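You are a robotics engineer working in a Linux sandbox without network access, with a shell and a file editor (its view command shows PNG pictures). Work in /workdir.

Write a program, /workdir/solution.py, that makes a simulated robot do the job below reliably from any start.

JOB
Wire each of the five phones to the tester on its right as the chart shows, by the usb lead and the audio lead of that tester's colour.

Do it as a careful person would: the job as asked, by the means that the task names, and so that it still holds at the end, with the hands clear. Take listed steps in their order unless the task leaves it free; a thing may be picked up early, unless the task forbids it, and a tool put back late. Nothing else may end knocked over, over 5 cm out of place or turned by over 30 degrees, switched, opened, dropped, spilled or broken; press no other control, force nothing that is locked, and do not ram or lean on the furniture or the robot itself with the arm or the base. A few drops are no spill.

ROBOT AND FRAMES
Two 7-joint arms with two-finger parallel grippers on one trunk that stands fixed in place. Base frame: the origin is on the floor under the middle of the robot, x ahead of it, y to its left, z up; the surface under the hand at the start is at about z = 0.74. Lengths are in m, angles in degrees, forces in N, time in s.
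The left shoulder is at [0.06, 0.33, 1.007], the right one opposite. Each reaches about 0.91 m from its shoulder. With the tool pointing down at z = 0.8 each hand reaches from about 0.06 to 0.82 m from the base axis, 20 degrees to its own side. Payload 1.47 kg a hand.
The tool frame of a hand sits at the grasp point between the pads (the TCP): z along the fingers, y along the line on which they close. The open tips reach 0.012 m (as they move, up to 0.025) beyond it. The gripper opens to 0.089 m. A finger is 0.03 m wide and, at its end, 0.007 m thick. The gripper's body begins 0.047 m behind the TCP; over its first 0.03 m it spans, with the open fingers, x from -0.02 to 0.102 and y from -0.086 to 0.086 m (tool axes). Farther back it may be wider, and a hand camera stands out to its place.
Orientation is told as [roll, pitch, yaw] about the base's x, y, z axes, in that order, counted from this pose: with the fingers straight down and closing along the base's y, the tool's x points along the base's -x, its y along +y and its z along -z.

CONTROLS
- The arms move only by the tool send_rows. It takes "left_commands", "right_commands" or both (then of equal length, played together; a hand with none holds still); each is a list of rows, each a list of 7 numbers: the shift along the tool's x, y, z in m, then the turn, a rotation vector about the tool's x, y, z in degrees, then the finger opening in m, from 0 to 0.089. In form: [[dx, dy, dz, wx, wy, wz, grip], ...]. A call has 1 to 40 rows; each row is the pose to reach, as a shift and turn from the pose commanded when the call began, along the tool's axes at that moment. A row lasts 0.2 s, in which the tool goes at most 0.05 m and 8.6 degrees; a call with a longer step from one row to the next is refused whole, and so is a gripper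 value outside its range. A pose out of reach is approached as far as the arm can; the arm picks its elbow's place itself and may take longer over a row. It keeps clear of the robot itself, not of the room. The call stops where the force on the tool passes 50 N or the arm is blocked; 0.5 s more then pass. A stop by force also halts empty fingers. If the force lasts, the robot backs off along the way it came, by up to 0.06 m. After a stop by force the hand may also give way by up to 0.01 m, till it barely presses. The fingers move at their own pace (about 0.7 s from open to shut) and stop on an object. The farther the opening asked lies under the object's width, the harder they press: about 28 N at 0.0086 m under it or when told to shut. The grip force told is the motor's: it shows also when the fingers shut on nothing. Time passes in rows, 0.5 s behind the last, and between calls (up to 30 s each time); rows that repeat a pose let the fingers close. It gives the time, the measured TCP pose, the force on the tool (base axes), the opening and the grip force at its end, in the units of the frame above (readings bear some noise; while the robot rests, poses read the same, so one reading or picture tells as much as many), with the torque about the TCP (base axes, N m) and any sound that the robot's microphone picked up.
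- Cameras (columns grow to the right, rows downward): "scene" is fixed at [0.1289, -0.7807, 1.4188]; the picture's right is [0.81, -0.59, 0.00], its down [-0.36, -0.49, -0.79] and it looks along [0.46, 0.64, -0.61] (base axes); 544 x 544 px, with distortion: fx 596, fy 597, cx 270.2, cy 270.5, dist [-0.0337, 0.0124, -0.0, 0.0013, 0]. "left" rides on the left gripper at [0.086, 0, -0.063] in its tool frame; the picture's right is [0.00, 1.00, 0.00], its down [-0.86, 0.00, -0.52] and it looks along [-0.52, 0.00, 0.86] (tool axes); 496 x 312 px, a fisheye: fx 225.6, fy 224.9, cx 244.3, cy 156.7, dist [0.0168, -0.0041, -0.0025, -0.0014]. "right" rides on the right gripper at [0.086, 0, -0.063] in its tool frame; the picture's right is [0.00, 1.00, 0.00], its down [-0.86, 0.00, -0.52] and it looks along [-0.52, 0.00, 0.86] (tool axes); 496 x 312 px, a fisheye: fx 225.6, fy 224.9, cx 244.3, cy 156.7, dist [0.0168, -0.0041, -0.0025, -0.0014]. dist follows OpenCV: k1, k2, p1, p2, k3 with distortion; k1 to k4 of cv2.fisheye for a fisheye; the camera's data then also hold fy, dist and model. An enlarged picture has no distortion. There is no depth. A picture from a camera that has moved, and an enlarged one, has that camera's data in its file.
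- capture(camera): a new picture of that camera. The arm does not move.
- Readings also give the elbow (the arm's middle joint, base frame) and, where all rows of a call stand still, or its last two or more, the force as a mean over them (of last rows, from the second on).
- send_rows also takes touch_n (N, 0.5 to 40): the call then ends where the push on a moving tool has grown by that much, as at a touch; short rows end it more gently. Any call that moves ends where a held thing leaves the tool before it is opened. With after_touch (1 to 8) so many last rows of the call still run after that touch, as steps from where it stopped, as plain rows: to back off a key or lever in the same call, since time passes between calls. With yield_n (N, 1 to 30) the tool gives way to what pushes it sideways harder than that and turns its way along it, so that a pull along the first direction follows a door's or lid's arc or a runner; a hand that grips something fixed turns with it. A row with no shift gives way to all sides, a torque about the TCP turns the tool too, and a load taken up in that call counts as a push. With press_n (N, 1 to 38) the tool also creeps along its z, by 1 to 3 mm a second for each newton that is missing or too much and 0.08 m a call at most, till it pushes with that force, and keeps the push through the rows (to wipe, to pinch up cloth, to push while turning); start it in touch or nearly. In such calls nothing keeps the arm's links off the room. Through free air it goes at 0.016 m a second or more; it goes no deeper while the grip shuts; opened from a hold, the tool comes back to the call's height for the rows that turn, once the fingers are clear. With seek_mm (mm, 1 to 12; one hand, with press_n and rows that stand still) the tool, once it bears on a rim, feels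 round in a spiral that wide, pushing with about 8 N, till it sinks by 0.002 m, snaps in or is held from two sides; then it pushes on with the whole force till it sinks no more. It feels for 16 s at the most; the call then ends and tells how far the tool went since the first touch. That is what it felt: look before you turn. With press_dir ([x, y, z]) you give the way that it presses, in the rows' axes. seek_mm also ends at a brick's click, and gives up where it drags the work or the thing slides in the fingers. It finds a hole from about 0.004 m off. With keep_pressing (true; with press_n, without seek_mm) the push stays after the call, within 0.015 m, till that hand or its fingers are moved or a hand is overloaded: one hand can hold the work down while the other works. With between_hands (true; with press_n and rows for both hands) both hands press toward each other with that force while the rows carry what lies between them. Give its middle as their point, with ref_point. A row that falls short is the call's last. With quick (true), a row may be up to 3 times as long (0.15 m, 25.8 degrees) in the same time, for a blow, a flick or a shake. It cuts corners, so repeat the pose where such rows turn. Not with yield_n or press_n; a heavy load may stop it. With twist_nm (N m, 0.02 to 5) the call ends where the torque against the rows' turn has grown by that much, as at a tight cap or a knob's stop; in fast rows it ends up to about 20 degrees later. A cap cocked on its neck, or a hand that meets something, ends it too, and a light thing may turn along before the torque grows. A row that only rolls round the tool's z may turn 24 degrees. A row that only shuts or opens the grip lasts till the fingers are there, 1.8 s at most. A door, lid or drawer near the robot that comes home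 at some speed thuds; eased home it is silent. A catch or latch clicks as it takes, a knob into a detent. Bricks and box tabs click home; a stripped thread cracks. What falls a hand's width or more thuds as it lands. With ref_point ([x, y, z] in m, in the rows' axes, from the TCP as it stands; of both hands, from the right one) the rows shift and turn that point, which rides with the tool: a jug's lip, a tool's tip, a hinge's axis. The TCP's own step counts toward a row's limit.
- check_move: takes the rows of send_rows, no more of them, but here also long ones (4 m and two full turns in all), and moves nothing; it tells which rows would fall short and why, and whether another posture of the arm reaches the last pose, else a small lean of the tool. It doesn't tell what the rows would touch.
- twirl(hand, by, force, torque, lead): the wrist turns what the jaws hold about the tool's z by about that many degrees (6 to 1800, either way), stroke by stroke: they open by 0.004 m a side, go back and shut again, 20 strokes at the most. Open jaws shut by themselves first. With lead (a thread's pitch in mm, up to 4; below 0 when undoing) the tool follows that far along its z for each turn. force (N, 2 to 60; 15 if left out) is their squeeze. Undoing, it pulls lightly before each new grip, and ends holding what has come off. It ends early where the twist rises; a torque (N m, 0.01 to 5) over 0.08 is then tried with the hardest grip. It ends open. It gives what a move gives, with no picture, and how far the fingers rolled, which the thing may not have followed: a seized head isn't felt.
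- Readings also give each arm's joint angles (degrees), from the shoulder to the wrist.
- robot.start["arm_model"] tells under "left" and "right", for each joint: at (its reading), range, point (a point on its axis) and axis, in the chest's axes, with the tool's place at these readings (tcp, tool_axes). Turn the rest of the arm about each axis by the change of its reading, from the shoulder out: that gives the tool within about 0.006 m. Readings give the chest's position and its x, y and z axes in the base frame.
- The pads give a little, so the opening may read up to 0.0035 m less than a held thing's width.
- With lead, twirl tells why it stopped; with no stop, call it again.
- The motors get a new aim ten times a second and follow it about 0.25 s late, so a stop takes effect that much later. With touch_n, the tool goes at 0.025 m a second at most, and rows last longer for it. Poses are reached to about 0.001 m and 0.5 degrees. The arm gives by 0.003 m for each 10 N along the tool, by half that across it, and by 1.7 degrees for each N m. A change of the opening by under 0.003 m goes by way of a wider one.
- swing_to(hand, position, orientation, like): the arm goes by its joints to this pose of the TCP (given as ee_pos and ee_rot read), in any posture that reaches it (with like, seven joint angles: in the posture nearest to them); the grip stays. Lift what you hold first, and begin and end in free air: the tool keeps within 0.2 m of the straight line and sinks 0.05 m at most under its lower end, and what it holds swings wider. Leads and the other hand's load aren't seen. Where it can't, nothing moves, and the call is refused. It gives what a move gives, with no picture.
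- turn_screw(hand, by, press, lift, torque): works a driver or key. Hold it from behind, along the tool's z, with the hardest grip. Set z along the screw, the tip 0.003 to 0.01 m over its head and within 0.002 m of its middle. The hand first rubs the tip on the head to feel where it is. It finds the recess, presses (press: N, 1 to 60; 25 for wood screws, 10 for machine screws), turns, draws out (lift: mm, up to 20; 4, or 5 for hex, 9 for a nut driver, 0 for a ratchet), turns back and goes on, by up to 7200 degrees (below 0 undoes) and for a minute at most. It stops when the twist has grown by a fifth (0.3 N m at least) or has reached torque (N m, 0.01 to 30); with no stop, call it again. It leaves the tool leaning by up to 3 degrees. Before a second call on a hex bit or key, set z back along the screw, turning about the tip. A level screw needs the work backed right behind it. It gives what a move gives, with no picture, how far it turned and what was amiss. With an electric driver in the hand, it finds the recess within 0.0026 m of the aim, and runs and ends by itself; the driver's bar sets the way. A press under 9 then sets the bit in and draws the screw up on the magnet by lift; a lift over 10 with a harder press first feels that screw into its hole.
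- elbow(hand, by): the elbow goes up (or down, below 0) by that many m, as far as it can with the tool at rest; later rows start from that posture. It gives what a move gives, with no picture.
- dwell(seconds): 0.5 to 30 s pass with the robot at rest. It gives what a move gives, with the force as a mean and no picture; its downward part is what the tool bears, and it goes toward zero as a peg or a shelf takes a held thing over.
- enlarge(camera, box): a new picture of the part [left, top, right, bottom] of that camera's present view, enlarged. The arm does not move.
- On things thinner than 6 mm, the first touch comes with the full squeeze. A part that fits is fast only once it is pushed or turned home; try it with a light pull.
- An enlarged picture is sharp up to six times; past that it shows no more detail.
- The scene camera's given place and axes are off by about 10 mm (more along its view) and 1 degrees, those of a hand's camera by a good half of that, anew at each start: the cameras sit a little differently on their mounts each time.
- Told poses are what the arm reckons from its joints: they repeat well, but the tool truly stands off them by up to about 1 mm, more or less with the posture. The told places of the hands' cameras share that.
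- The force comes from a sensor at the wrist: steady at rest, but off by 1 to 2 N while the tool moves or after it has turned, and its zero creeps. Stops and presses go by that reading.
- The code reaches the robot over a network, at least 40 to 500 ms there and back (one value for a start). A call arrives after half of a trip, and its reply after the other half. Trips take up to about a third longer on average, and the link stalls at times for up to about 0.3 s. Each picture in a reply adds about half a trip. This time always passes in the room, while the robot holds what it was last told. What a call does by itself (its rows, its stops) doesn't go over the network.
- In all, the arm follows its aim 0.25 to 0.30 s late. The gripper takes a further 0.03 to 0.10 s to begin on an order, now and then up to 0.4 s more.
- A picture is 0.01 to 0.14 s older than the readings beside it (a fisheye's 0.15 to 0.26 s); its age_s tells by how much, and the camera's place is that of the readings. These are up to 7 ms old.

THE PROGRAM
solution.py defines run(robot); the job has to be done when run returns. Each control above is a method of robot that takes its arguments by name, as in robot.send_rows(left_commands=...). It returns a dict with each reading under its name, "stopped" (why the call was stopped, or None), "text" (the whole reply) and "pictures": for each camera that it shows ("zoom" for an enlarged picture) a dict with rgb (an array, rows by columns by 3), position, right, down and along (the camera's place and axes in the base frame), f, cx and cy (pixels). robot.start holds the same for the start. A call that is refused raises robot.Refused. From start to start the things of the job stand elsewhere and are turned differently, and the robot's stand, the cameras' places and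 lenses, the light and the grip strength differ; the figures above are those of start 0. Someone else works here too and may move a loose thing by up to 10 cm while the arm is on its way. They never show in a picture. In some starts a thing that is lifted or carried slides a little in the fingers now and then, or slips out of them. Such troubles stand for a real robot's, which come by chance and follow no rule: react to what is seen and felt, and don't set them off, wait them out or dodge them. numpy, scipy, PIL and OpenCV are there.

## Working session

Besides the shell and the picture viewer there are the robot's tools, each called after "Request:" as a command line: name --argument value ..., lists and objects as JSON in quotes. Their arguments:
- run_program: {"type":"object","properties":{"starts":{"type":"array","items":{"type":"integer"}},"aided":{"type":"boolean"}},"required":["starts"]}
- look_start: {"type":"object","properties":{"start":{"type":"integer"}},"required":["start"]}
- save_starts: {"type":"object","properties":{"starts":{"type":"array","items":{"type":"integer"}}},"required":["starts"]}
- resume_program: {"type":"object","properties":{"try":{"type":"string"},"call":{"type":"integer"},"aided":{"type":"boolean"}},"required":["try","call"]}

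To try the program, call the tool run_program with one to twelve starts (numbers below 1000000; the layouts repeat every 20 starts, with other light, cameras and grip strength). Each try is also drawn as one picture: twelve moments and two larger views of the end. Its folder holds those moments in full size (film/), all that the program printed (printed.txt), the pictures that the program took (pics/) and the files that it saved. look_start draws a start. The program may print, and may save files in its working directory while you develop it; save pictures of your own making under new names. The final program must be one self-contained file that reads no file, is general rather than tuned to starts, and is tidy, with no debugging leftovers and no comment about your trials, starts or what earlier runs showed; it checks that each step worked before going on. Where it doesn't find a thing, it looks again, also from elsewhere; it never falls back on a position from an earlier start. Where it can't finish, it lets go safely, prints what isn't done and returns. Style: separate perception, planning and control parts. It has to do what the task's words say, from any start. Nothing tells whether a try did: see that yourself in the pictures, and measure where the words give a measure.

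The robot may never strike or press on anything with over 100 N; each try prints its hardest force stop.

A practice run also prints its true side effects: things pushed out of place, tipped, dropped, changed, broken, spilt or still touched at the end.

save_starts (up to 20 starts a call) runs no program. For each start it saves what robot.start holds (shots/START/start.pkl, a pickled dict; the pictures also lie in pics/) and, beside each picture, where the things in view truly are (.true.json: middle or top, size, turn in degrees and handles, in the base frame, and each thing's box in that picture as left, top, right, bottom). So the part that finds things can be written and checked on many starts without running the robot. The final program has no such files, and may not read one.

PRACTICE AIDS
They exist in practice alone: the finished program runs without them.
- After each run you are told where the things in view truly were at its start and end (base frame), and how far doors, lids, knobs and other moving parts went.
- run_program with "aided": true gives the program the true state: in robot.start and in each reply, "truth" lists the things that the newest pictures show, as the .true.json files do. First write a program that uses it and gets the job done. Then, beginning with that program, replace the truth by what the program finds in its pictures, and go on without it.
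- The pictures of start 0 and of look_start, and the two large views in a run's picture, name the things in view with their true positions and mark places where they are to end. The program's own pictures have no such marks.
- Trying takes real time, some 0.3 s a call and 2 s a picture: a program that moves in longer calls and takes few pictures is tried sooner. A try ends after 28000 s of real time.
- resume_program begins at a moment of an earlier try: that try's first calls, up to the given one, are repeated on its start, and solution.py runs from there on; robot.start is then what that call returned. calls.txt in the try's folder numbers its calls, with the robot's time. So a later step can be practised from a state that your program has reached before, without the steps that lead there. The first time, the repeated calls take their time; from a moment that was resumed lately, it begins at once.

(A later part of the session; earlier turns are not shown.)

```bash
cd /workdir && cat src/40_plan.py
```

```text
# ======================================================================================
# Planning: reach
# ======================================================================================

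SHOULDER = np.array([0.06, 0.33, 1.007])
WRIST_HEIGHT = 0.273        # above the finger tips
STEEPEST_LEAN = 15 * DEG    # of fingers that reach for a cable near the robot
WRIST_RANGE = (0.25, 0.694)     # of its distance from the shoulder


def pose_at(place, height, yaw=0.0, pitch=0.0, roll=0.0):
    return np.array([place.real, place.imag, height, roll, pitch, yaw], float)


def leaning(yaw, lean):
    """The pitch and the roll of a hand at that yaw whose fingers lean towards the robot."""
    return {"pitch": lean * np.cos(yaw), "roll": lean * np.sin(yaw)}


def raised(pose, height):
    return np.array([*pose[:2], height, *pose[3:]])


def advanced(pose, distance):
    return np.array([pose[0] + distance, *pose[1:]])


def own_yaw(side, yaw):
    """That yaw, counted within the range through which this hand's wrist can turn."""
    middle = SIDES[side] * 115 * DEG
    return middle + wrap(yaw - middle)


@dataclass
class Arm:
    """What one arm can reach near the table."""
    side: str
    frame: Frame

    @property
    def sign(self):
        return SIDES[self.side]

    def outwards(self, place):
        """How far a place lies out to this arm's own side."""
        return self.sign * self.frame.to_base(above(place, 0))[..., 1]

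    def reaches(self, places, yaw=0.0, pitch=0.0, height=0.0):
        shoulder = under(self.frame.from_base(SHOULDER * [1, self.sign, 1]))
        distances = np.hypot(np.abs(places + WRIST_HEIGHT * np.sin(pitch) * heading(yaw) - shoulder), height)
        return (WRIST_RANGE[0] < distances) & (distances < WRIST_RANGE[1])

    def flies_over(self, places):
        return self.reaches(places, height=FLIGHT_HEIGHT) & (self.outwards(places) > -FARTHEST_CROSSING)

    def least_turn(self, place):
        """The wrist turns far to its own side, but to the other only this far, and less the farther out it is."""
        return max(-50 + 92 * self.outwards(place), -45) * DEG

    def lean_at(self, place):
        """The least lean towards the robot at which the hand reaches a place near it, or None."""
        return next((lean for lean in np.linspace(0, STEEPEST_LEAN, 16) if self.reaches(place, 0, lean)), None)

    def flip_for(self, place, yaw):
        """The turn, none or a half, that lets the hand lie along that yaw."""
        return 0.0 if self.sign * wrap(yaw) > self.least_turn(place) else self.sign * np.pi

    def way_to_hold(self, plug, socket):
        """The yaw and the pitch at which the hand can take a plug and bring it home, or None."""
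        turned, least = self.sign * own_yaw(self.side, plug.yaw), self.least_turn(plug.middle)
        if not least - 15 * DEG < turned < 170 * DEG:
            return None
        yaw = self.sign * max(turned, least)
        return next(((yaw, pitch) for pitch in self.pitches_at(socket) if self.reaches(plug.middle, yaw, pitch)), None)

    def pitches_at(self, socket):
        """The pitches at which the hand reaches a socket, the most upright first."""
        return [pitch for pitch in np.arange(0, -13, -1) * DEG if self.reaches(1j * socket.left - GRASP_BACK, 0, pitch)]


# ======================================================================================
# Planning: grasps
# ======================================================================================

GRASP_BACK = 0.018          # from a plug body's front to the middle of the fingers
RAISED_REACH = 0.135        # from the face, up to which a cable that is plugged in hangs higher than a loose plug lies
OVER_CABLES = 0.003         # a height at which the finger tips pass over cables and still get a plug


@dataclass
class Grasp:
    """Where and how far the finger tips go down, along which way the thing lies between them, and how open they are."""
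    place: complex
    yaw: float
    opening: float
    height: float = None    # None: till they feel the table
    pitch: float = 0.0
    roll: float = 0.0
    entry: complex = None   # where the fingers come down shut, if they have to push raised cables aside

    def pose(self, height):
        """The pose in which the lowest corners of the finger tips are at that height."""
        corner = FINGER_HALF_WIDTH * np.sin(abs(self.pitch)) + (self.opening / 2 + FINGER_THICKNESS) * np.sin(abs(self.roll))
        return pose_at(self.place, height + corner, self.yaw, self.pitch, self.roll)


class Room:
    """What is in the way on the table: cables, solid things such as plugs, and the tall ones at the rack."""

    def __init__(self, table, seated, leaving=None):
        """The lead that is leaving does not count."""
        grid = self.grid = table.grid
        self.seated = seated
        thin = (table.strengths > 0.4).astype(np.uint8)
        self.tall = (grid.places.real > PLATE_FRONT).astype(np.uint8)
        self.solids = np.zeros_like(self.tall)
        for socket in seated:
            shape = PLUGS[socket.kind]
            grid.paint(self.tall, 1j * socket.left + rectangle(-shape.length, 0, shape.width / 2))
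            grid.paint(self.solids, lattice([0, -0.05], [socket.left]), 4 * MM)
        for plug in (plug for colour in COLOURS for plug in table.plugs(colour)):
            own = thin[COLOURS.index(plug.colour)]
            grid.paint(own, plug.outline(2.5 * MM), value=0)
            grid.paint(own, [plug.middle, plug.tail], 9 * MM, value=0)
            if not (leaving and plug in leaving.plugs):
                grid.paint(self.solids, plug.outline())
                grid.paint(self.solids, plug.pin_outline())
                grid.paint(self.solids, [plug.middle, plug.tail], 4 * MM)
        for path in leaving.paths if leaving else []:
            grid.paint(thin[COLOURS.index(leaving.colour)], path, 8 * MM, value=0)
        self.cables = thin.max(axis=0)
        self.solids |= self.tall | cv2.morphologyEx(self.cables, cv2.MORPH_OPEN, disc(grid.cells(4 * MM)))

    @cached_property
    def distances(self):
        """From solid things and from cables, in cells."""
        return [cv2.convertScaleAbs(cv2.distanceTransform(1 - mask, cv2.DIST_L2, 3)) for mask in (self.solids, self.cables)]

    def crowding(self, places):
        """The cost of laying a plug on these places (last axis), for want of room round it."""
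        from_solids, from_cables = (self.grid.read(cells, places).min(axis=-1) * self.grid.cell for cells in self.distances)
        from_edge = TABLE_HALF_WIDTH - np.abs(places.imag).max(axis=-1)
        return sum(cost * np.square(1 - np.minimum(distance / wanted, 1))
                   for cost, distance, wanted in [(20, from_solids, 0.028), (4, from_cables, 0.016), (20, from_edge, 0.035)])

    def grasp_round(self, outline, place, yaw, margins):
        """A grasp that leaves margins to the right and left of an outline, and the shares of the
        fingers' way that solid things and cables take up."""
        def share(mask, lefts):
            aheads = np.linspace(-1, 1, 13) * (FINGER_HALF_WIDTH + MM)
            return self.grid.read(mask, place + lattice(aheads, lefts.ravel()) * heading(yaw)).mean()

        lefts = ((outline - place) / heading(yaw)).imag
        edges, sides = np.array([lefts.min(), lefts.max()]), np.array([-1, 1])
        opened = edges + sides * margins
        tips = np.linspace(edges + sides * 1.3 * MM, opened + sides * (FINGER_THICKNESS + MM), 7)
        knuckles = np.linspace(edges, opened + sides * KNUCKLE_THICKNESS, 9)
        return (Grasp(place + 1j * opened.mean() * heading(yaw), yaw, np.ptp(opened)),
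                share(self.solids, tips) + share(self.tall, knuckles), share(self.cables, tips))

    def entry_for(self, grasp, socket):
        """The nearest place beside the raised cables that pass through the grasp of a plug for that socket,
        or None if there are none. From there they should not be pushed towards the socket."""
        def taken(left, half_width):
            band = lattice(np.arange(-0.013, 0.035, 0.002), left + np.arange(-half_width, half_width, 0.8 * MM))
            band = grasp.place + band * heading(grasp.yaw)
            return np.mean(self.grid.read(self.cables, band) * (band.real > -RAISED_REACH))

        origin = min((other.left for other in self.seated), key=lambda left: abs(left - grasp.place.imag), default=np.inf)
        if abs(origin - grasp.place.imag) > 0.07 or not taken(0, grasp.opening / 2 + FINGER_THICKNESS + MM):
            return None
        towards = np.sign((socket.left - origin) * np.cos(grasp.yaw))
        left = min(np.arange(-22, 23) * MM, key=lambda left: (
            taken(left, FINGER_THICKNESS + 3 * MM) + abs(left) / 2 + 0.04 * (towards * left < -3 * MM)))
        return grasp.place + 1j * left * heading(grasp.yaw)


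def plug_grasp(plug, yaw, room):
    """The cost and the best grasp of a plug's body at that yaw; the grasp is None if there is no room for any."""
    outline = replace(plug, width=max(plug.width, PLUGS[plug.kind].width)).outline()
    best = np.inf, None
    for back, *margins in product([0, 4 * MM], *[[4.5 * MM, 3 * MM, 1.5 * MM]] * 2):
        grasp, solids, cables = room.grasp_round(outline, plug.at(plug.length / 2 - GRASP_BACK - back), yaw, margins)
        cost = (back + 9 * MM - sum(margins)) / 0.012 + (cables > 0) + 8 * cables
        if not solids and cost < best[0]:
            best = cost, replace(grasp, height=OVER_CABLES if cables else None)
    return best


def parting_grasp(plug, grasp, socket, room):
    """A plug's grasp, changed so that it first pushes raised cables aside if there are any.
    It is opened wider, as the plug gives way when its own cable is pushed."""
    entry = room.entry_for(grasp, socket)
    if entry is None:
        return grasp
    wider = plug_grasp(replace(plug, width=plug.width + 9 * MM), grasp.yaw, room)[1]
    return replace(wider or grasp, height=OVER_CABLES, entry=entry)


def cable_grasps(path, indices, room):
    """Yields (cost, index, grasp) for grasps at points of a cable's path; their yaws point to its start."""
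    for index, skew in product(indices, np.array([0, -15, 15]) * DEG):
        held = path[max(index - 4, 0):index + 5]
        yaw = np.angle(held[0] - held[-1]) + skew
        outline = np.add.outer(held, 2.5j * MM * heading(yaw) * np.array([-1, 1]))
        grasp, solids, cables = room.grasp_round(outline, path[index], yaw, np.array([2.5 * MM] * 2))
        if not solids:
            yield 2 * abs(skew) + 6 * (cables > 0) + 40 * cables, index, grasp


def is_covered(table, plug):
    """Whether a cable of another colour lies on a plug's body."""
    places = plug.at(lattice(np.linspace(-0.45, 0.45, 12) * plug.length, np.array([-0.15, 0.15]) * plug.width))
    return table.cover(plug.colour, places).max() > 0.5


# ======================================================================================
# Planning: how leads get in each other's way
# ======================================================================================

LOOP_REACH = 0.18           # from the face, of a lead that is plugged in


def intrusion(places, back, front, half_width):
    """From 0 to 1, how far any of the places (last axis) reach into a strip along the first axis."""
    depths = np.minimum(half_width - np.abs(places.imag), np.minimum(places.real - back, front - places.real))
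    return np.clip(depths.max(axis=-1) / 0.015, 0, 1)


def covered_places(table, lead):
    """Where cables of other colours lie on a lead."""
    return lead.course[table.cover(lead.colour, lead.course) > 0.5]


def burden(table, lead, other):
    """1 if the other lead lies on this one, less if it may do so unseen or only touches it, else 0."""
    def touches(places):
        return np.any(np.abs(places[:, None] - other.course) < 5 * MM)

    if other.colour == lead.colour:
        return 0.7 * touches(lead.course)
    return max(touches(covered_places(table, lead)), 0.3 * touches(lead.course))


def sweeping(lead, mouths, other):
    """From 0 to 1, how far the other lead lies where a lead slides to when its plugs go to these mouths."""
    slid = lead.course[lead.course.real > lead.course.real.min() + 0.025]
    passed = np.concatenate([slid, mouths, [mouths.mean() - LOOP_REACH + 0.02]])
    hull = cv2.convexHull(np.float32(above(passed, 0)[:, :2]))
    depth = max(cv2.pointPolygonTest(hull, (place.real, place.imag), True) for place in other.course[::5])
    return np.clip(depth / 0.02 + 0.4, 0, 1)


def covering(lead, mouths, other):
    """The cost of the other lead coming to lie under a lead's loop, once that hangs from these mouths."""
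    def share(places):
        half_widths = np.interp(places.real, [-LOOP_REACH, 0], [0.06, np.ptp(mouths.imag) / 2 + 0.026])
        return intrusion(places - mouths.mean(), -LOOP_REACH, 0.05, half_widths)

    plugs = sum(share(np.array([plug.front, plug.tail])) for plug in other.plugs)
    return 2 * plugs if other.colour == lead.colour else 12 * plugs + 6 * share(other.course)


# ======================================================================================
# Planning: the next step
# ======================================================================================

CARRY_HEIGHT = 0.046        # of the finger tips that carry a plug
DRAG_HEIGHT = 0.012         # of the finger tips that drag a cable
HANG_LENGTH = 0.175         # of a lead that is held by its middle
FLIGHT_HEIGHT = 0.22        # of the finger tips that carry it so
LANDING_LEFTS = (0.05, -0.032)  # of its plugs from its bend, once it is laid down again
LANDING_LENGTH = 0.153      # from the middles of these plugs to the bend
LANDING_PLACES = lattice(np.arange(-0.17, -0.054, 0.005), np.arange(-0.42, 0.421, 0.004))
PARKING_LINES = {-0.215: 0, -0.19: 2}   # for the fronts of plugs that wait behind the loops, with their costs
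FARTHEST_CROSSING = 0.13    # of a raised hand to the other side, where the other hand waits
OVERHANG = 0.04             # beyond the table's edge, up to which a bend sags little enough to be taken
STEPS_PER_LEAD = 22
FAIR_RISK = 6
URGENCY = 20                # of a lead that is plugged in at one end only
NO_OFFER = np.inf, None


@dataclass
class PlugIn:
    """Take a loose plug to its socket."""
    arm: Arm
    end: End
    refuge: complex = None  # a free place for it, should it not go in


@dataclass
class Move:
    """Take a lead by its cable or a plug, and lay it down elsewhere."""
    arm: Arm
    end: End
    grasp: Grasp
    width: float            # of what is taken
    piece: np.ndarray       # of the lead round the grasp, by which it is found again
    landing: complex
    way: list               # of the finger tips, as long as the lead may catch on others
    flight: list = ()       # their further way, with the lead hanging free


@dataclass
class Record:
    """What has been tried with one lead."""
    steps: int = 0
    setbacks: list = field(default_factory=list)    # (socket, side) in plugging in, since it was last moved
< truncated lines 310-378 >
...[0]) for o in sorted(offers, key=lambda o: o[0])[:12]))  #DBG
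        step = cheapest(offers)[1]
        if isinstance(step, PlugIn):
            lead = next(lead for lead in self.leads if step.end in lead.ends)
            step.refuge = LANDING_PLACES[np.argmin(self.plug_landings(lead, step.end) + 100 * ~step.arm.reaches(LANDING_PLACES))]
        return step

    def may_try(self, lead):
        return self.records[lead.key].steps < STEPS_PER_LEAD

    def others(self, lead):
        return [other for other in self.leads if other is not lead]

    @remembered
    def room_without(self, lead):
        return Room(self.table, self.progress.seated, lead)

    def mouths_of(self, lead):
        return 1j * np.array([socket.left for socket in self.progress.sockets if socket.key == lead.key])

    def offers(self, lead):
        """Yields the offers for a lead: to plug it in from where it lies, to carry it to its
        station first, or to lay one of its plugs where it is easier to take."""
        mouths, is_loose = self.mouths_of(lead), not lead.half_wired

        def harms(burdened, swept):
            return {other: burdened * burden(self.table, lead, other)
                    + max(swept * sweeping(lead, mouths, other), is_loose * covering(lead, mouths, other))
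                    for other in self.others(lead)}

        direct = cheapest(self.plug_ins(lead))
        yield self.with_way_cleared(direct, harms(10, 6 * is_loose), lead)
        if is_loose:
            yield self.with_way_cleared(cheapest(self.relays(lead, self.landings_at_station(lead))), harms(5, 0), lead)
        if direct[0] > FAIR_RISK:
            yield self.with_way_cleared(cheapest(self.shifts(lead)), harms(10, 6), lead)

    def with_way_cleared(self, offer, harms, *served):
        """Adds to an offer the harm that each other lead does to it, or, if it is less, the cost of
        getting that lead out of the way of those served; that step then comes first."""
        cost, step = offer
        clearings = []
        for other, harm in harms.items():
            clearing = self.clearing(other, *served) if step and harm > 3 and len(served) < 3 else NO_OFFER
            if clearing[0] < harm:
                clearings.append(clearing)
            cost += min(harm, clearing[0])
        if clearings and len(served) == 1:  #DBG
            first = replace(cheapest(clearings)[1]); first.why = '%s(%.0f)<' % (short(step), offer[0]); return cost, first  #DBG
        return cost, cheapest(clearings)[1] or step

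    @remembered
    def clearing(self, lead, *served):
        """The offer to get a lead out of the way of the leads served."""
        if lead.half_wired or not self.may_try(lead):
            return NO_OFFER
        burdens = {other: burden(self.table, lead, other) for other in self.others(lead)}
        ways = [(cheapest(self.relays(lead, self.landings_aside(lead, served))), 5), (self.parking(lead), 8)]
        return cheapest(self.with_way_cleared(offer, {other: weight * share for other, share in burdens.items()}, *served, lead)
                        for offer, weight in ways)

    # ---- Plugging in

    def plug_ins(self, lead):
        """Yields the offers to plug in an end of a lead from where it lies."""
        for end, arm in product(lead.ends, self.arms):
            hold = end.plug and arm.way_to_hold(end.plug, end.socket)
            cost, grasp = plug_grasp(end.plug, hold[0], self.room) if hold else NO_OFFER
            if grasp is None:
                continue
            step = PlugIn(arm, end)
            cost += (8 * is_covered(self.table, end.plug) + self.records[lead.key].doubt(step) - 6 * hold[1]
                     + 4 * abs(wrap(hold[0] - end.plug.yaw)) + 5 * max(-arm.outwards(1j * end.socket.left), 0))
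            yield cost + sum(self.risk_to_other_end(end, other) for other in lead.ends if other is not end), step

    def risk_to_other_end(self, end, other):
        """The other plug stays where it is and turns away, the more the farther the lead has to go."""
        if other.plug is None:
            return 10
        start, rest = end.plug.middle, other.plug.middle
        way = 1j * end.socket.left - 0.06 - start
        passes_it = ((rest - start) / way).real > 0 and (way.imag > 0) == (rest.imag > start.imag) and abs(way.imag) > 0.02
        travel = (end.socket.left + other.socket.left - start.imag - rest.imag) / 2
        plugs = [plug.middle for colour in COLOURS for plug in self.table.plugs(colour) if plug not in (end.plug, other.plug)]
        return (min(plug_grasp(other.plug, other.plug.yaw, self.room)[0], 9) / 1.5 + 7 * is_covered(self.table, other.plug)
                + 4 * nearness(rest, plugs, 0.03) + 3 * passes_it + min(np.square(travel / 0.045), 7))

    # ---- The costs of laying things down on each of the LANDING_PLACES

    def landings(self, lead, plug_lefts):
        """For plugs at these offsets from each place."""
        bodies = [LANDING_PLACES[:, None] + lattice(np.arange(-0.024, 0.021, 0.004), [left]) for left in plug_lefts]
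        return sum(map(self.room_without(lead).crowding, bodies)) + 3 * nearness(LANDING_PLACES, self.records[lead.key].landings)

    def plug_landings(self, lead, end):
        """For one plug, which should lie before its socket and away from its lead's other plug."""
        others = [plug.middle for plug in lead.plugs if plug is not end.plug]
        return (self.landings(lead, [0]) + np.abs((LANDING_PLACES + 0.08 - 1j * end.socket.left) / 0.09) ** 2
                + 20 * nearness(LANDING_PLACES, others, 0.03))

    def lead_landings(self, lead, cost_on):
        """For a whole lead; cost_on tells the cost of lying on another loose one."""
        return self.landings(lead, LANDING_LEFTS) + sum(
            cost_on(other) * intrusion(other.course[::6] - LANDING_PLACES[:, None], -0.175, 0.035, 0.06)
            for other in self.others(lead))

    def landings_at_station(self, lead):
        """For a lead that is to be plugged in next. Little is gained if it was laid down there before."""
        best = self.mouths_of(lead).mean() - 0.08
        return (self.lead_landings(lead, lambda other: 8) + np.abs((LANDING_PLACES - best) / 0.05) ** 2
                + 10 * nearness(best, self.records[lead.key].landings, 0.12))

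    def landings_aside(self, lead, served):
        """For a lead that has to wait: its bend should be free to take, and no work be left at the stations there."""
        bends = LANDING_PLACES[:, None] - LANDING_LENGTH + lattice([-0.004, 0.004], np.arange(-0.015, 0.016, 0.005))
        home = self.mouths_of(lead).mean()
        costs = (self.lead_landings(lead, lambda other: 20 if other in served else 4) + 5 * self.room_without(lead).crowding(bends)
                 + np.abs(LANDING_PLACES.imag - home.imag) / 0.15)
        costs += 6 * ~np.any([arm.reaches(bends[:, 0]) & arm.flies_over(home - 0.1) for arm in self.arms], axis=0)
        for colour, middle in {other.colour: self.mouths_of(other).mean() for other in self.leads}.items():
            cost = 60 if colour == served[0].colour else 3 * (colour != lead.colour)
            costs += cost * intrusion(LANDING_PLACES[:, None] - middle, -1, 1, 0.14)
        return costs

    # ---- Moving a lead

    def relays(self, lead, landings):
        """Yields the offers to lift a lead by its very middle, which frees it from the others, and to lay
        it down on top of them. Lifted elsewhere, it would kink."""
        end = next(end for end in lead.ends if end.path is not None)
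        middle = (len(end.path) - 1) / 2 if lead.whole else CABLE_LENGTH / 2 / TRACE_STEP
        plugs = np.mean([plug.middle for plug in lead.plugs])
        lift_off = complex(min(plugs.real, -0.2 if covered_places(self.table, lead).size else -0.08), plugs.imag)
        touch_downs, bends = LANDING_PLACES + HANG_LENGTH - LANDING_LENGTH, LANDING_PLACES - LANDING_LENGTH
        indices = [index for index in range(int(middle) - 1, int(middle) + 3) if end.path[index].real > TABLE_FRONT - OVERHANG]
        grasps = list(cable_grasps(end.path, indices, self.room_without(lead)))
        for arm in (arm for arm in self.arms if arm.flies_over(lift_off)):
            in_reach = arm.flies_over(touch_downs) & arm.reaches(bends - 0.005) & (bends.real > TABLE_FRONT + 0.01)
            costs = np.where(in_reach, landings / 2 + 10 * np.maximum(-arm.outwards(bends), 0), np.inf)
            best = costs.argmin()
            for cost, index, grasp in grasps:
                piece = end.path[index - 8:index + 9]
                lean = arm.lean_at(grasp.place)
                yaw = arm.sign * (15 * DEG + (arm.sign * grasp.yaw - 15 * DEG) % np.pi)
                opens_ahead = arm.sign * ((piece.mean() - grasp.place) / heading(yaw)).imag < 0
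                if lean is None or (lean > 7 * DEG and grasp.place.real > TABLE_FRONT) or not opens_ahead:
                    continue
                grasp = replace(grasp, yaw=yaw, **leaning(yaw, lean))
                yield (2 + cost + abs(index - middle) + 3 * (not lead.whole) + 12 * lean + costs[best]
                       + 10 * max(-arm.outwards(grasp.place), 0) + self.records[lead.key].weariness(grasp),
                       Move(arm, end, grasp, 2 * CABLE_RADIUS, piece, LANDING_PLACES[best],
                            *self.relay_way(grasp, lift_off, touch_downs[best], arm.sign * np.pi / 2)))

    @staticmethod
    def relay_way(grasp, lift_off, touch_down, last_yaw):
        """The way up and the flight of a lead held by its middle: it rises and sinks in arcs round its plugs."""
        angles = np.linspace(0, np.pi / 2, 7)
        arc = list(zip(np.cos(angles), np.sin(angles)))
        rise = [pose_at(lift_off + (grasp.place - lift_off) * cos, HANG_LENGTH * sin, grasp.yaw, roll=grasp.roll * cos)
                for cos, sin in arc[1:]]
        descent = [pose_at(touch_down - HANG_LENGTH * sin, max(HANG_LENGTH * cos, DRAG_HEIGHT), last_yaw) for cos, sin in arc]
        return [*rise, raised(rise[-1], FLIGHT_HEIGHT)], [raised(descent[0], FLIGHT_HEIGHT), *descent]

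    @remembered
    def parking(self, lead):
        """The offer to drag a lead backwards by one leg, till its plugs lie beyond the reach of the loops."""
        return cheapest(offer for end in lead.ends for offer in self.drags(lead, end)) if len(lead.plugs) == 2 else NO_OFFER

    def drags(self, lead, end):
        """A lead that is dragged keeps its shape, and swings round behind the fingers as a trailer does."""
        room, pivot = self.room_without(lead), end.path[24]
        bodies = np.array([plug.at(lattice(np.arange(-0.04, 0.021, 0.005), [-0.005, 0.005])) for plug in lead.plugs])
        fronts = np.array([plug.front for plug in lead.plugs])
        goals = lattice(list(PARKING_LINES), np.arange(-0.1, 0.101, 0.01))
        shifts = np.minimum(goals.real - fronts.real.max(), -0.01) + 1j * goals.imag
        swings = wrap(np.angle(-shifts) - np.angle(end.plug.middle - pivot)) * (1 - np.exp(-np.abs(shifts) / 0.11))
        shifts += goals.real - (pivot + shifts[:, None] + np.outer(heading(swings), fronts - pivot)).real.max(axis=1)
        costs = np.square(shifts.imag / 0.06) + 2 * np.abs(swings) + [PARKING_LINES[line] for line in goals.real]
        for share, weight in [(0.5, 0.2), (0.75, 0.3), (1, 0.6)]:
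            moved = pivot + share * shifts[:, None, None] + heading(share * swings)[:, None, None] * (bodies - pivot)
            costs += weight * room.crowding(moved).sum(axis=1)
        costs += room.crowding(moved.mean(axis=1) - 0.08 * heading(end.plug.yaw + swings)[:, None]) / 3
        costs += 100 * (shifts.real > -0.01)
        for (cost, index, grasp), arm in product(cable_grasps(end.path, range(14, 33), self.room), self.arms):
            targets = pivot + shifts + heading(swings) * (grasp.place - pivot)
            fair = costs + 8 * (arm.outwards(targets) < 0) + 100 * ((arm.outwards(targets) < -0.08) | ~arm.reaches(targets, 0, STEEPEST_LEAN))
            best, yaw = fair.argmin(), wrap(grasp.yaw)
            flip = max((arm.flip_for(grasp.place, yaw + swing) for swing in (0, swings[best])), key=abs)
            leans = arm.lean_at(grasp.place), arm.lean_at(targets[best])
            if None in leans or (flip and max(leans) > 8 * DEG):
                continue
            first, last = np.cos(flip) * np.array(leans)
            way = [pose_at(grasp.place, DRAG_HEIGHT, yaw + flip, first), pose_at(targets[best], DRAG_HEIGHT, yaw + flip + swings[best], last)]
            yield (7 + cost + np.square((index - 26) / 8) + 8 * sum(leans) + abs(flip) / 3 + fair[best] + self.records[lead.key].weariness(grasp),
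                   Move(arm, end, replace(grasp, yaw=yaw + flip, pitch=first), 2 * CABLE_RADIUS,
                        end.path[index - 8:index + 9], fronts.mean() + shifts[best], way))

    def shifts(self, lead):
        """Yields the offers to lay one end down so that it points at the rack. It is held by the plug, or
        else by the cable behind it, and then first drawn out backwards."""
        for end in (end for end in lead.ends if end.path is not None):
            landings = self.plug_landings(lead, end) + 4 * (not lead.half_wired)
            for (cost, grasp, width, to_plug, piece), arm in product(self.grasps_near_plug(end), self.arms):
                targets = LANDING_PLACES - to_plug
                costs = landings + np.where(arm.reaches(targets), np.abs(targets - grasp.place) / 0.1, np.inf)
                if not arm.reaches(grasp.place):
                    continue
                best, yaw, flip = costs.argmin(), wrap(grasp.yaw), arm.flip_for(grasp.place, grasp.yaw)
                height, drawn = (CARRY_HEIGHT, 0) if width > 2 * CABLE_RADIUS else (DRAG_HEIGHT, 0.03)
                overturn = arm.sign * 20 * DEG * bool(flip)
                way = [pose_at(grasp.place - drawn * heading(yaw), height, yaw + flip), pose_at(targets[best], height, flip + overturn)]
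                yield (cost + costs[best] / 2 + 2 * self.records[lead.key].weariness(grasp),
                       Move(arm, end, replace(grasp, yaw=yaw + flip), width, piece, LANDING_PLACES[best], way))

    def grasps_near_plug(self, end):
        """Yields the cost, the grasp, the width of what it takes, its distance from the plug and the piece of lead round it."""
        plug, path = end.plug, end.path
        for cost, index, grasp in cable_grasps(path, range(2, 24), self.room):
            yield 7 + cost + 0.25 * index, grasp, 2 * CABLE_RADIUS, 0.02 + index * TRACE_STEP, path[max(index - 8, 0):index + 9]
        cost, grasp = plug_grasp(plug, plug.yaw, self.room) if plug and not is_covered(self.table, plug) else NO_OFFER
        if grasp:
            piece = np.append(np.linspace(plug.middle, plug.tail, 5), path[1:6])
            yield 4 + cost, grasp, PLUGS[plug.kind].width, abs(plug.middle - grasp.place), piece
```

```bash
cd /workdir && sed -n 305,385p src/40_plan.py && cat src/50_control.py
```

```text
@dataclass
class Record:
    """What has been tried with one lead."""
    steps: int = 0
    setbacks: list = field(default_factory=list)    # (socket, side) in plugging in, since it was last moved
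    landings: list = field(default_factory=list)
    failed_grasps: list = field(default_factory=list)

    def doubt(self, step):
        """The cost of trying yet again to plug an end in from where it lies."""
        return sum(2.5 + 1.5 * (side == step.arm.side) for socket, side in self.setbacks if socket == step.end.socket)

    def weariness(self, grasp):
        """The cost of moving the lead yet again, by that grasp."""
        return 1.5 * len(self.landings) + 5 * nearness(grasp.place, self.failed_grasps)


class Progress:
    """What is done and what was tried."""

    def __init__(self, sockets):
        self.sockets, self.seated, self.records = sockets, set(), defaultdict(Record)

    @property
    def open_sockets(self):
        return [socket for socket in self.sockets if socket not in self.seated]

    def note(self, step, worked):
        record = self.records[step.end.socket.key]
        record.steps += 1
        if isinstance(step, PlugIn) and worked:
            self.seated.add(step.end.socket)
        elif isinstance(step, PlugIn):
            record.setbacks.append((step.end.socket, step.arm.side))
        elif worked:
            record.landings.append(step.landing)
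            record.setbacks.clear()
        else:
            record.failed_grasps.append(step.grasp.place)


def nearness(places, spots, radius=0.012):
    """About 1 for each of the spots that lies at a place, fading with the distance."""
    return sum(np.exp(-np.abs((places - spot) / radius) ** 2) for spot in spots)


def cheapest(offers):
    return min(offers, key=lambda offer: offer[0], default=NO_OFFER)


def remembered(method):
    """Keeps the answers of a planner's method, for as long as that planner lives."""
    def answer(planner, *arguments):
        if (method, arguments) not in planner.answers:
            planner.answers[method, arguments] = method(planner, *arguments)
        return planner.answers[method, arguments]
    return answer


class Planner:
    """Picks the next step from a look at the table. Each way to get on is an offer (cost, step),
    whose cost stands for the risk that it fails or leaves things worse than they are."""

    def __init__(self, table, progress, arms):
        self.table, self.progress, self.records, self.arms = table, progress, progress.records, arms
        self.leads = [lead for colour in COLOURS for lead in table.leads(colour, progress.sockets, progress.seated) if lead.paths]
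        self.room, self.answers = Room(table, progress.seated), {}

    def next_step(self):
        """The most promising step, or None."""
        offers = [(cost - URGENCY * lead.half_wired, step) for lead in self.leads if self.may_try(lead)
                  for cost, step in self.offers(lead) if cost < np.inf]
        log('leads', [(l.key[0][0] + l.key[1][0], [e.plug and (cmm(e.plug.middle), round(e.plug.yaw / DEG)) for e in l.ends]) for l in self.leads if self.records[l.key].steps or not l.whole])  #DBG
        log('offers', ' '.join('%s:%.1f' % (getattr(o[1], 'why', '') + short(o[1]), o[0]) for o in sorted(offers, key=lambda o: o[0])[:12]))  #DBG
        step = cheapest(offers)[1]
        if isinstance(step, PlugIn):
            lead = next(lead for lead in self.leads if step.end in lead.ends)
            step.refuge = LANDING_PLACES[np.argmin(self.plug_landings(lead, step.end) + 100 * ~step.arm.reaches(LANDING_PLACES))]
        return step

    def may_try(self, lead):
# ======================================================================================
# Control: hands
# ======================================================================================

ROW_TIME, ROWS_PER_CALL = 0.2, 40
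MAX_STEP, MAX_TURN = 0.045, 8 * DEG
HOVER_HEIGHT = 0.075        # at which the finger tips clear the rack

# Joint angles with the elbow out, which leave the wrist room to turn either way; the second
# set gives the same shape with the shoulder turned round.
POSTURES = [[-75, 48, 112, 110, -36, 95, -135], [105, -48, -68, 110, -36, 95, -135]]
ELBOW_HEIGHTS = (1.16, 1.25)
FOLDED_ELBOW = 155          # degrees, beyond which the hand may meet its own upper arm


class Setback(Exception):
    """A step did not work. The hands let go, and the table is looked at afresh."""


def tool_frame(pose):
    """The TCP and the tool's axes for a pose (x, y, z, roll, pitch, yaw) of the finger tips."""
    axes = turn(*pose[3:]) @ TOOL_DOWN
    return pose[:3] - FINGER_REACH * axes[:, 2], axes


def along_legs(waypoints, speed, smoothing=2, rest=0):
    """Poses, one for each row, along straight legs; smoothed over some rows, with some at rest after them."""
    waypoints = np.array(waypoints)
    legs = np.diff(waypoints, axis=0)
    turns = np.linalg.norm(legs[:, 3:], axis=1)
    lengths = np.linalg.norm(legs[:, :3], axis=1) + FINGER_REACH * turns
    marks = np.append(0, np.cumsum(np.maximum(lengths / min(speed * ROW_TIME, MAX_STEP), turns / MAX_TURN) + 1e-6))
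    count = int(np.ceil(marks[-1]))
    progress = np.arange(2 - smoothing, count + smoothing + rest) / count * marks[-1]
    return np.stack([np.convolve(np.interp(progress, marks, column), np.ones(smoothing) / smoothing, "valid")
                     for column in waypoints.T], axis=1)


class Hand:
    """One arm with its gripper and camera. Poses are those of the middle of the finger tips."""

    def __init__(self, body, side):
        self.body, self.side, self.sign = body, side, SIDES[side]
        self.frame, self.mount_error = Frame(NOMINAL_TABLE_Z * UP), np.zeros(6)
        self.pose = self.measured_pose()
        self.opening = min(self.width, WIDE_OPEN)
        self.first_sight = body.readings["pictures"][side], self.frame, tool_frame(self.pose)

    def reading(self, name):
        return self.body.readings[f"{self.side}_{name}"]

    @property
    def width(self):
        return self.reading("grip_width")

    def use_frame(self, frame, mount_error):
        self.frame, self.mount_error = frame, mount_error
        self.pose = self.measured_pose()

    def measured_pose(self):
        angles = np.radians(self.reading("ee_rot"))
        angles[2] = own_yaw(self.side, angles[2] - self.frame.yaw)
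        return np.append(self.frame.from_base(self.reading("ee_pos")) - FINGER_REACH * turn(*angles) @ UP, angles)

    def is_at(self, pose, slack=1):
        gap = self.measured_pose() - pose
        return np.linalg.norm(gap[:3]) < slack * 3 * MM and np.linalg.norm(wrap(gap[3:])) < slack * 1.5 * DEG

    def rows(self, poses):
        origin, axes = tool_frame(self.pose)
        rows = []
        for tcp, new_axes in map(tool_frame, poses):
            twist = Rotation.from_matrix(axes.T @ new_axes).as_rotvec(degrees=True)
            rows.append([*((tcp - origin) @ axes).tolist(), *twist.tolist(), float(self.opening)])
        return rows

    def go(self, *waypoints, speed=0.2, smoothing=2, rest=0, **options):
        """Moves through the waypoints; tells whether it got there."""
        return self.body.play({self: along_legs([self.pose, *waypoints], speed, smoothing, rest)}, **options)

    def grip(self, opening, *waypoints, speed=0.12):
        """Sets the fingers, then moves on through the waypoints, if any; gives the opening reached."""
        self.opening = min(opening, WIDE_OPEN)
        path = along_legs([self.pose, *waypoints], speed) if waypoints else [self.pose]
        self.body.play({self: np.array([self.pose, *path])})
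        return self.width

    def way_to(self, pose):
        """Waypoints to a pose, led in by a rise clear of the rack if the hand is low."""
        return [raised(self.pose, HOVER_HEIGHT), pose] if self.pose[2] < 0.055 else [pose]

    def catch_up(self, pose):
        """Gets the hand to a pose that it may have fallen short of. Close to the shoulder it first makes
        room by going ahead; elsewhere a lower elbow gives the wrist more room."""
        for attempt in range(3):
            self.pose = self.measured_pose()
            if self.is_at(pose):
                break
            if attempt and self.reading("joint angles")[3] > FOLDED_ELBOW and self.pose[2] > 0.02:
                self.go(advanced(self.pose, 0.04))
                self.body.call("elbow", hand=self.side, by=0.04)
            elif attempt:
                self.body.call("elbow", hand=self.side, by=-0.03)
            self.go(*self.way_to(pose), rest=2)
        self.pose = self.measured_pose()
        return self.is_at(pose)

    def mend_posture(self):
        """Swings the arm into its working posture if it is in another one. The hand must be high up."""
        angles = self.reading("joint angles")
        if angles[1] > 0 > angles[6] and ELBOW_HEIGHTS[0] < self.reading("elbow")[2] < ELBOW_HEIGHTS[1]:
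            return
        for posture in POSTURES:
            try:
                self.body.call("swing_to", hand=self.side, position=list(self.reading("ee_pos")),
                               orientation=list(self.reading("ee_rot")), like=posture)
                break
            except Setback as e:
                log('swing refused', e)  #DBG
                continue
        log('swung', self.side, angles, self.reading("joint angles"), self.reading("elbow"), self.body.readings['time'], self.body.readings['stopped'])  #DBG
        self.pose = self.measured_pose()

    def view_of(self, picture):
        return View(picture, self.frame, self.mount_error)

    def look(self):
        return self.view_of(self.body.robot.capture(camera=self.side)["pictures"][self.side])

    def look_at(self, points):
        """An enlarged view that holds these points, as far as the camera sees them."""
        tcp, axes = tool_frame(self.measured_pose())
        picture, first_frame, (first_tcp, first_axes) = self.first_sight
        as_at_first = first_tcp + (np.reshape(points, (-1, 3)) - tcp) @ axes @ first_axes.T
        pixels = View(picture, first_frame, self.mount_error).project(as_at_first)
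        size = np.array(picture["rgb"].shape[1::-1])
        low = np.clip(pixels.min(axis=0), 0, size - 30)
        high = np.clip(pixels.max(axis=0), low + 30, size)
        box = [int(value) for value in (*low, *high)]
        return self.view_of(self.body.robot.enlarge(camera=self.side, box=box)["pictures"]["zoom"])


class Body:
    """The link to the robot, with its newest readings."""

    def __init__(self, robot):
        self.robot, self.readings = robot, robot.start
        self.pop_heard = False      # as when a plug is pulled out
        self.hands = {side: Hand(self, side) for side in SIDES}

    def call(self, control, **arguments):
        try:
            self.readings = getattr(self.robot, control)(**arguments)
        except self.robot.Refused as refusal:
            raise Setback(f"a move was refused: {refusal}") from refusal
        self.pop_heard |= self.heard("pop")

    def heard(self, sound):
        return sound in str(self.readings.get("heard"))

    def play(self, paths, **options):
        """Plays paths of poses for one hand or both; tells whether they ran to their ends."""
        length = max(map(len, paths.values()))
        turns_far = any(np.ptp(path[:, 5]) > 160 * DEG for path in paths.values())
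        for indices in np.array_split(np.arange(length), np.ceil(length / (20 if turns_far else ROWS_PER_CALL))):
            parts = {hand: path[np.minimum(indices, len(path) - 1)] for hand, path in paths.items()}
            self.call("send_rows", **{f"{hand.side}_commands": hand.rows(part) for hand, part in parts.items()}, **options)
            arrived = not self.readings["stopped"] and all(hand.is_at(part[-1], slack=3) for hand, part in parts.items())
            for hand, part in parts.items():
                hand.pose = part[-1] if arrived else hand.measured_pose()
                log('   ', hand.side[0], '%.1f' % self.readings['time'], len(part), mm(part[-1]), 'err', mm(hand.measured_pose() - part[-1]), 'F', np.round(hand.reading('contact_force'), 1), 'w %.1f' % (hand.width * 1000), np.round(hand.reading('joint angles')).astype(int), 'e%.2f' % hand.reading('elbow')[2], (self.readings['stopped'] or '')[:110], self.readings.get('heard', ''), '' if arrived or self.readings['stopped'] else 'SHORT ' + self.readings['text'][:300].replace('\n', ' '))  #DBG
            if not arrived:
                return False
        return True

    def travel(self, goals):
        """Takes empty hands through free air to their poses, and lets them come to rest.
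        Gives the hands that got there."""
        self.play({hand: along_legs([hand.pose, *hand.way_to(goal)], speed=0.22, rest=2) for hand, goal in goals.items()})
        return [hand for hand, goal in goals.items() if hand.catch_up(goal)]
```

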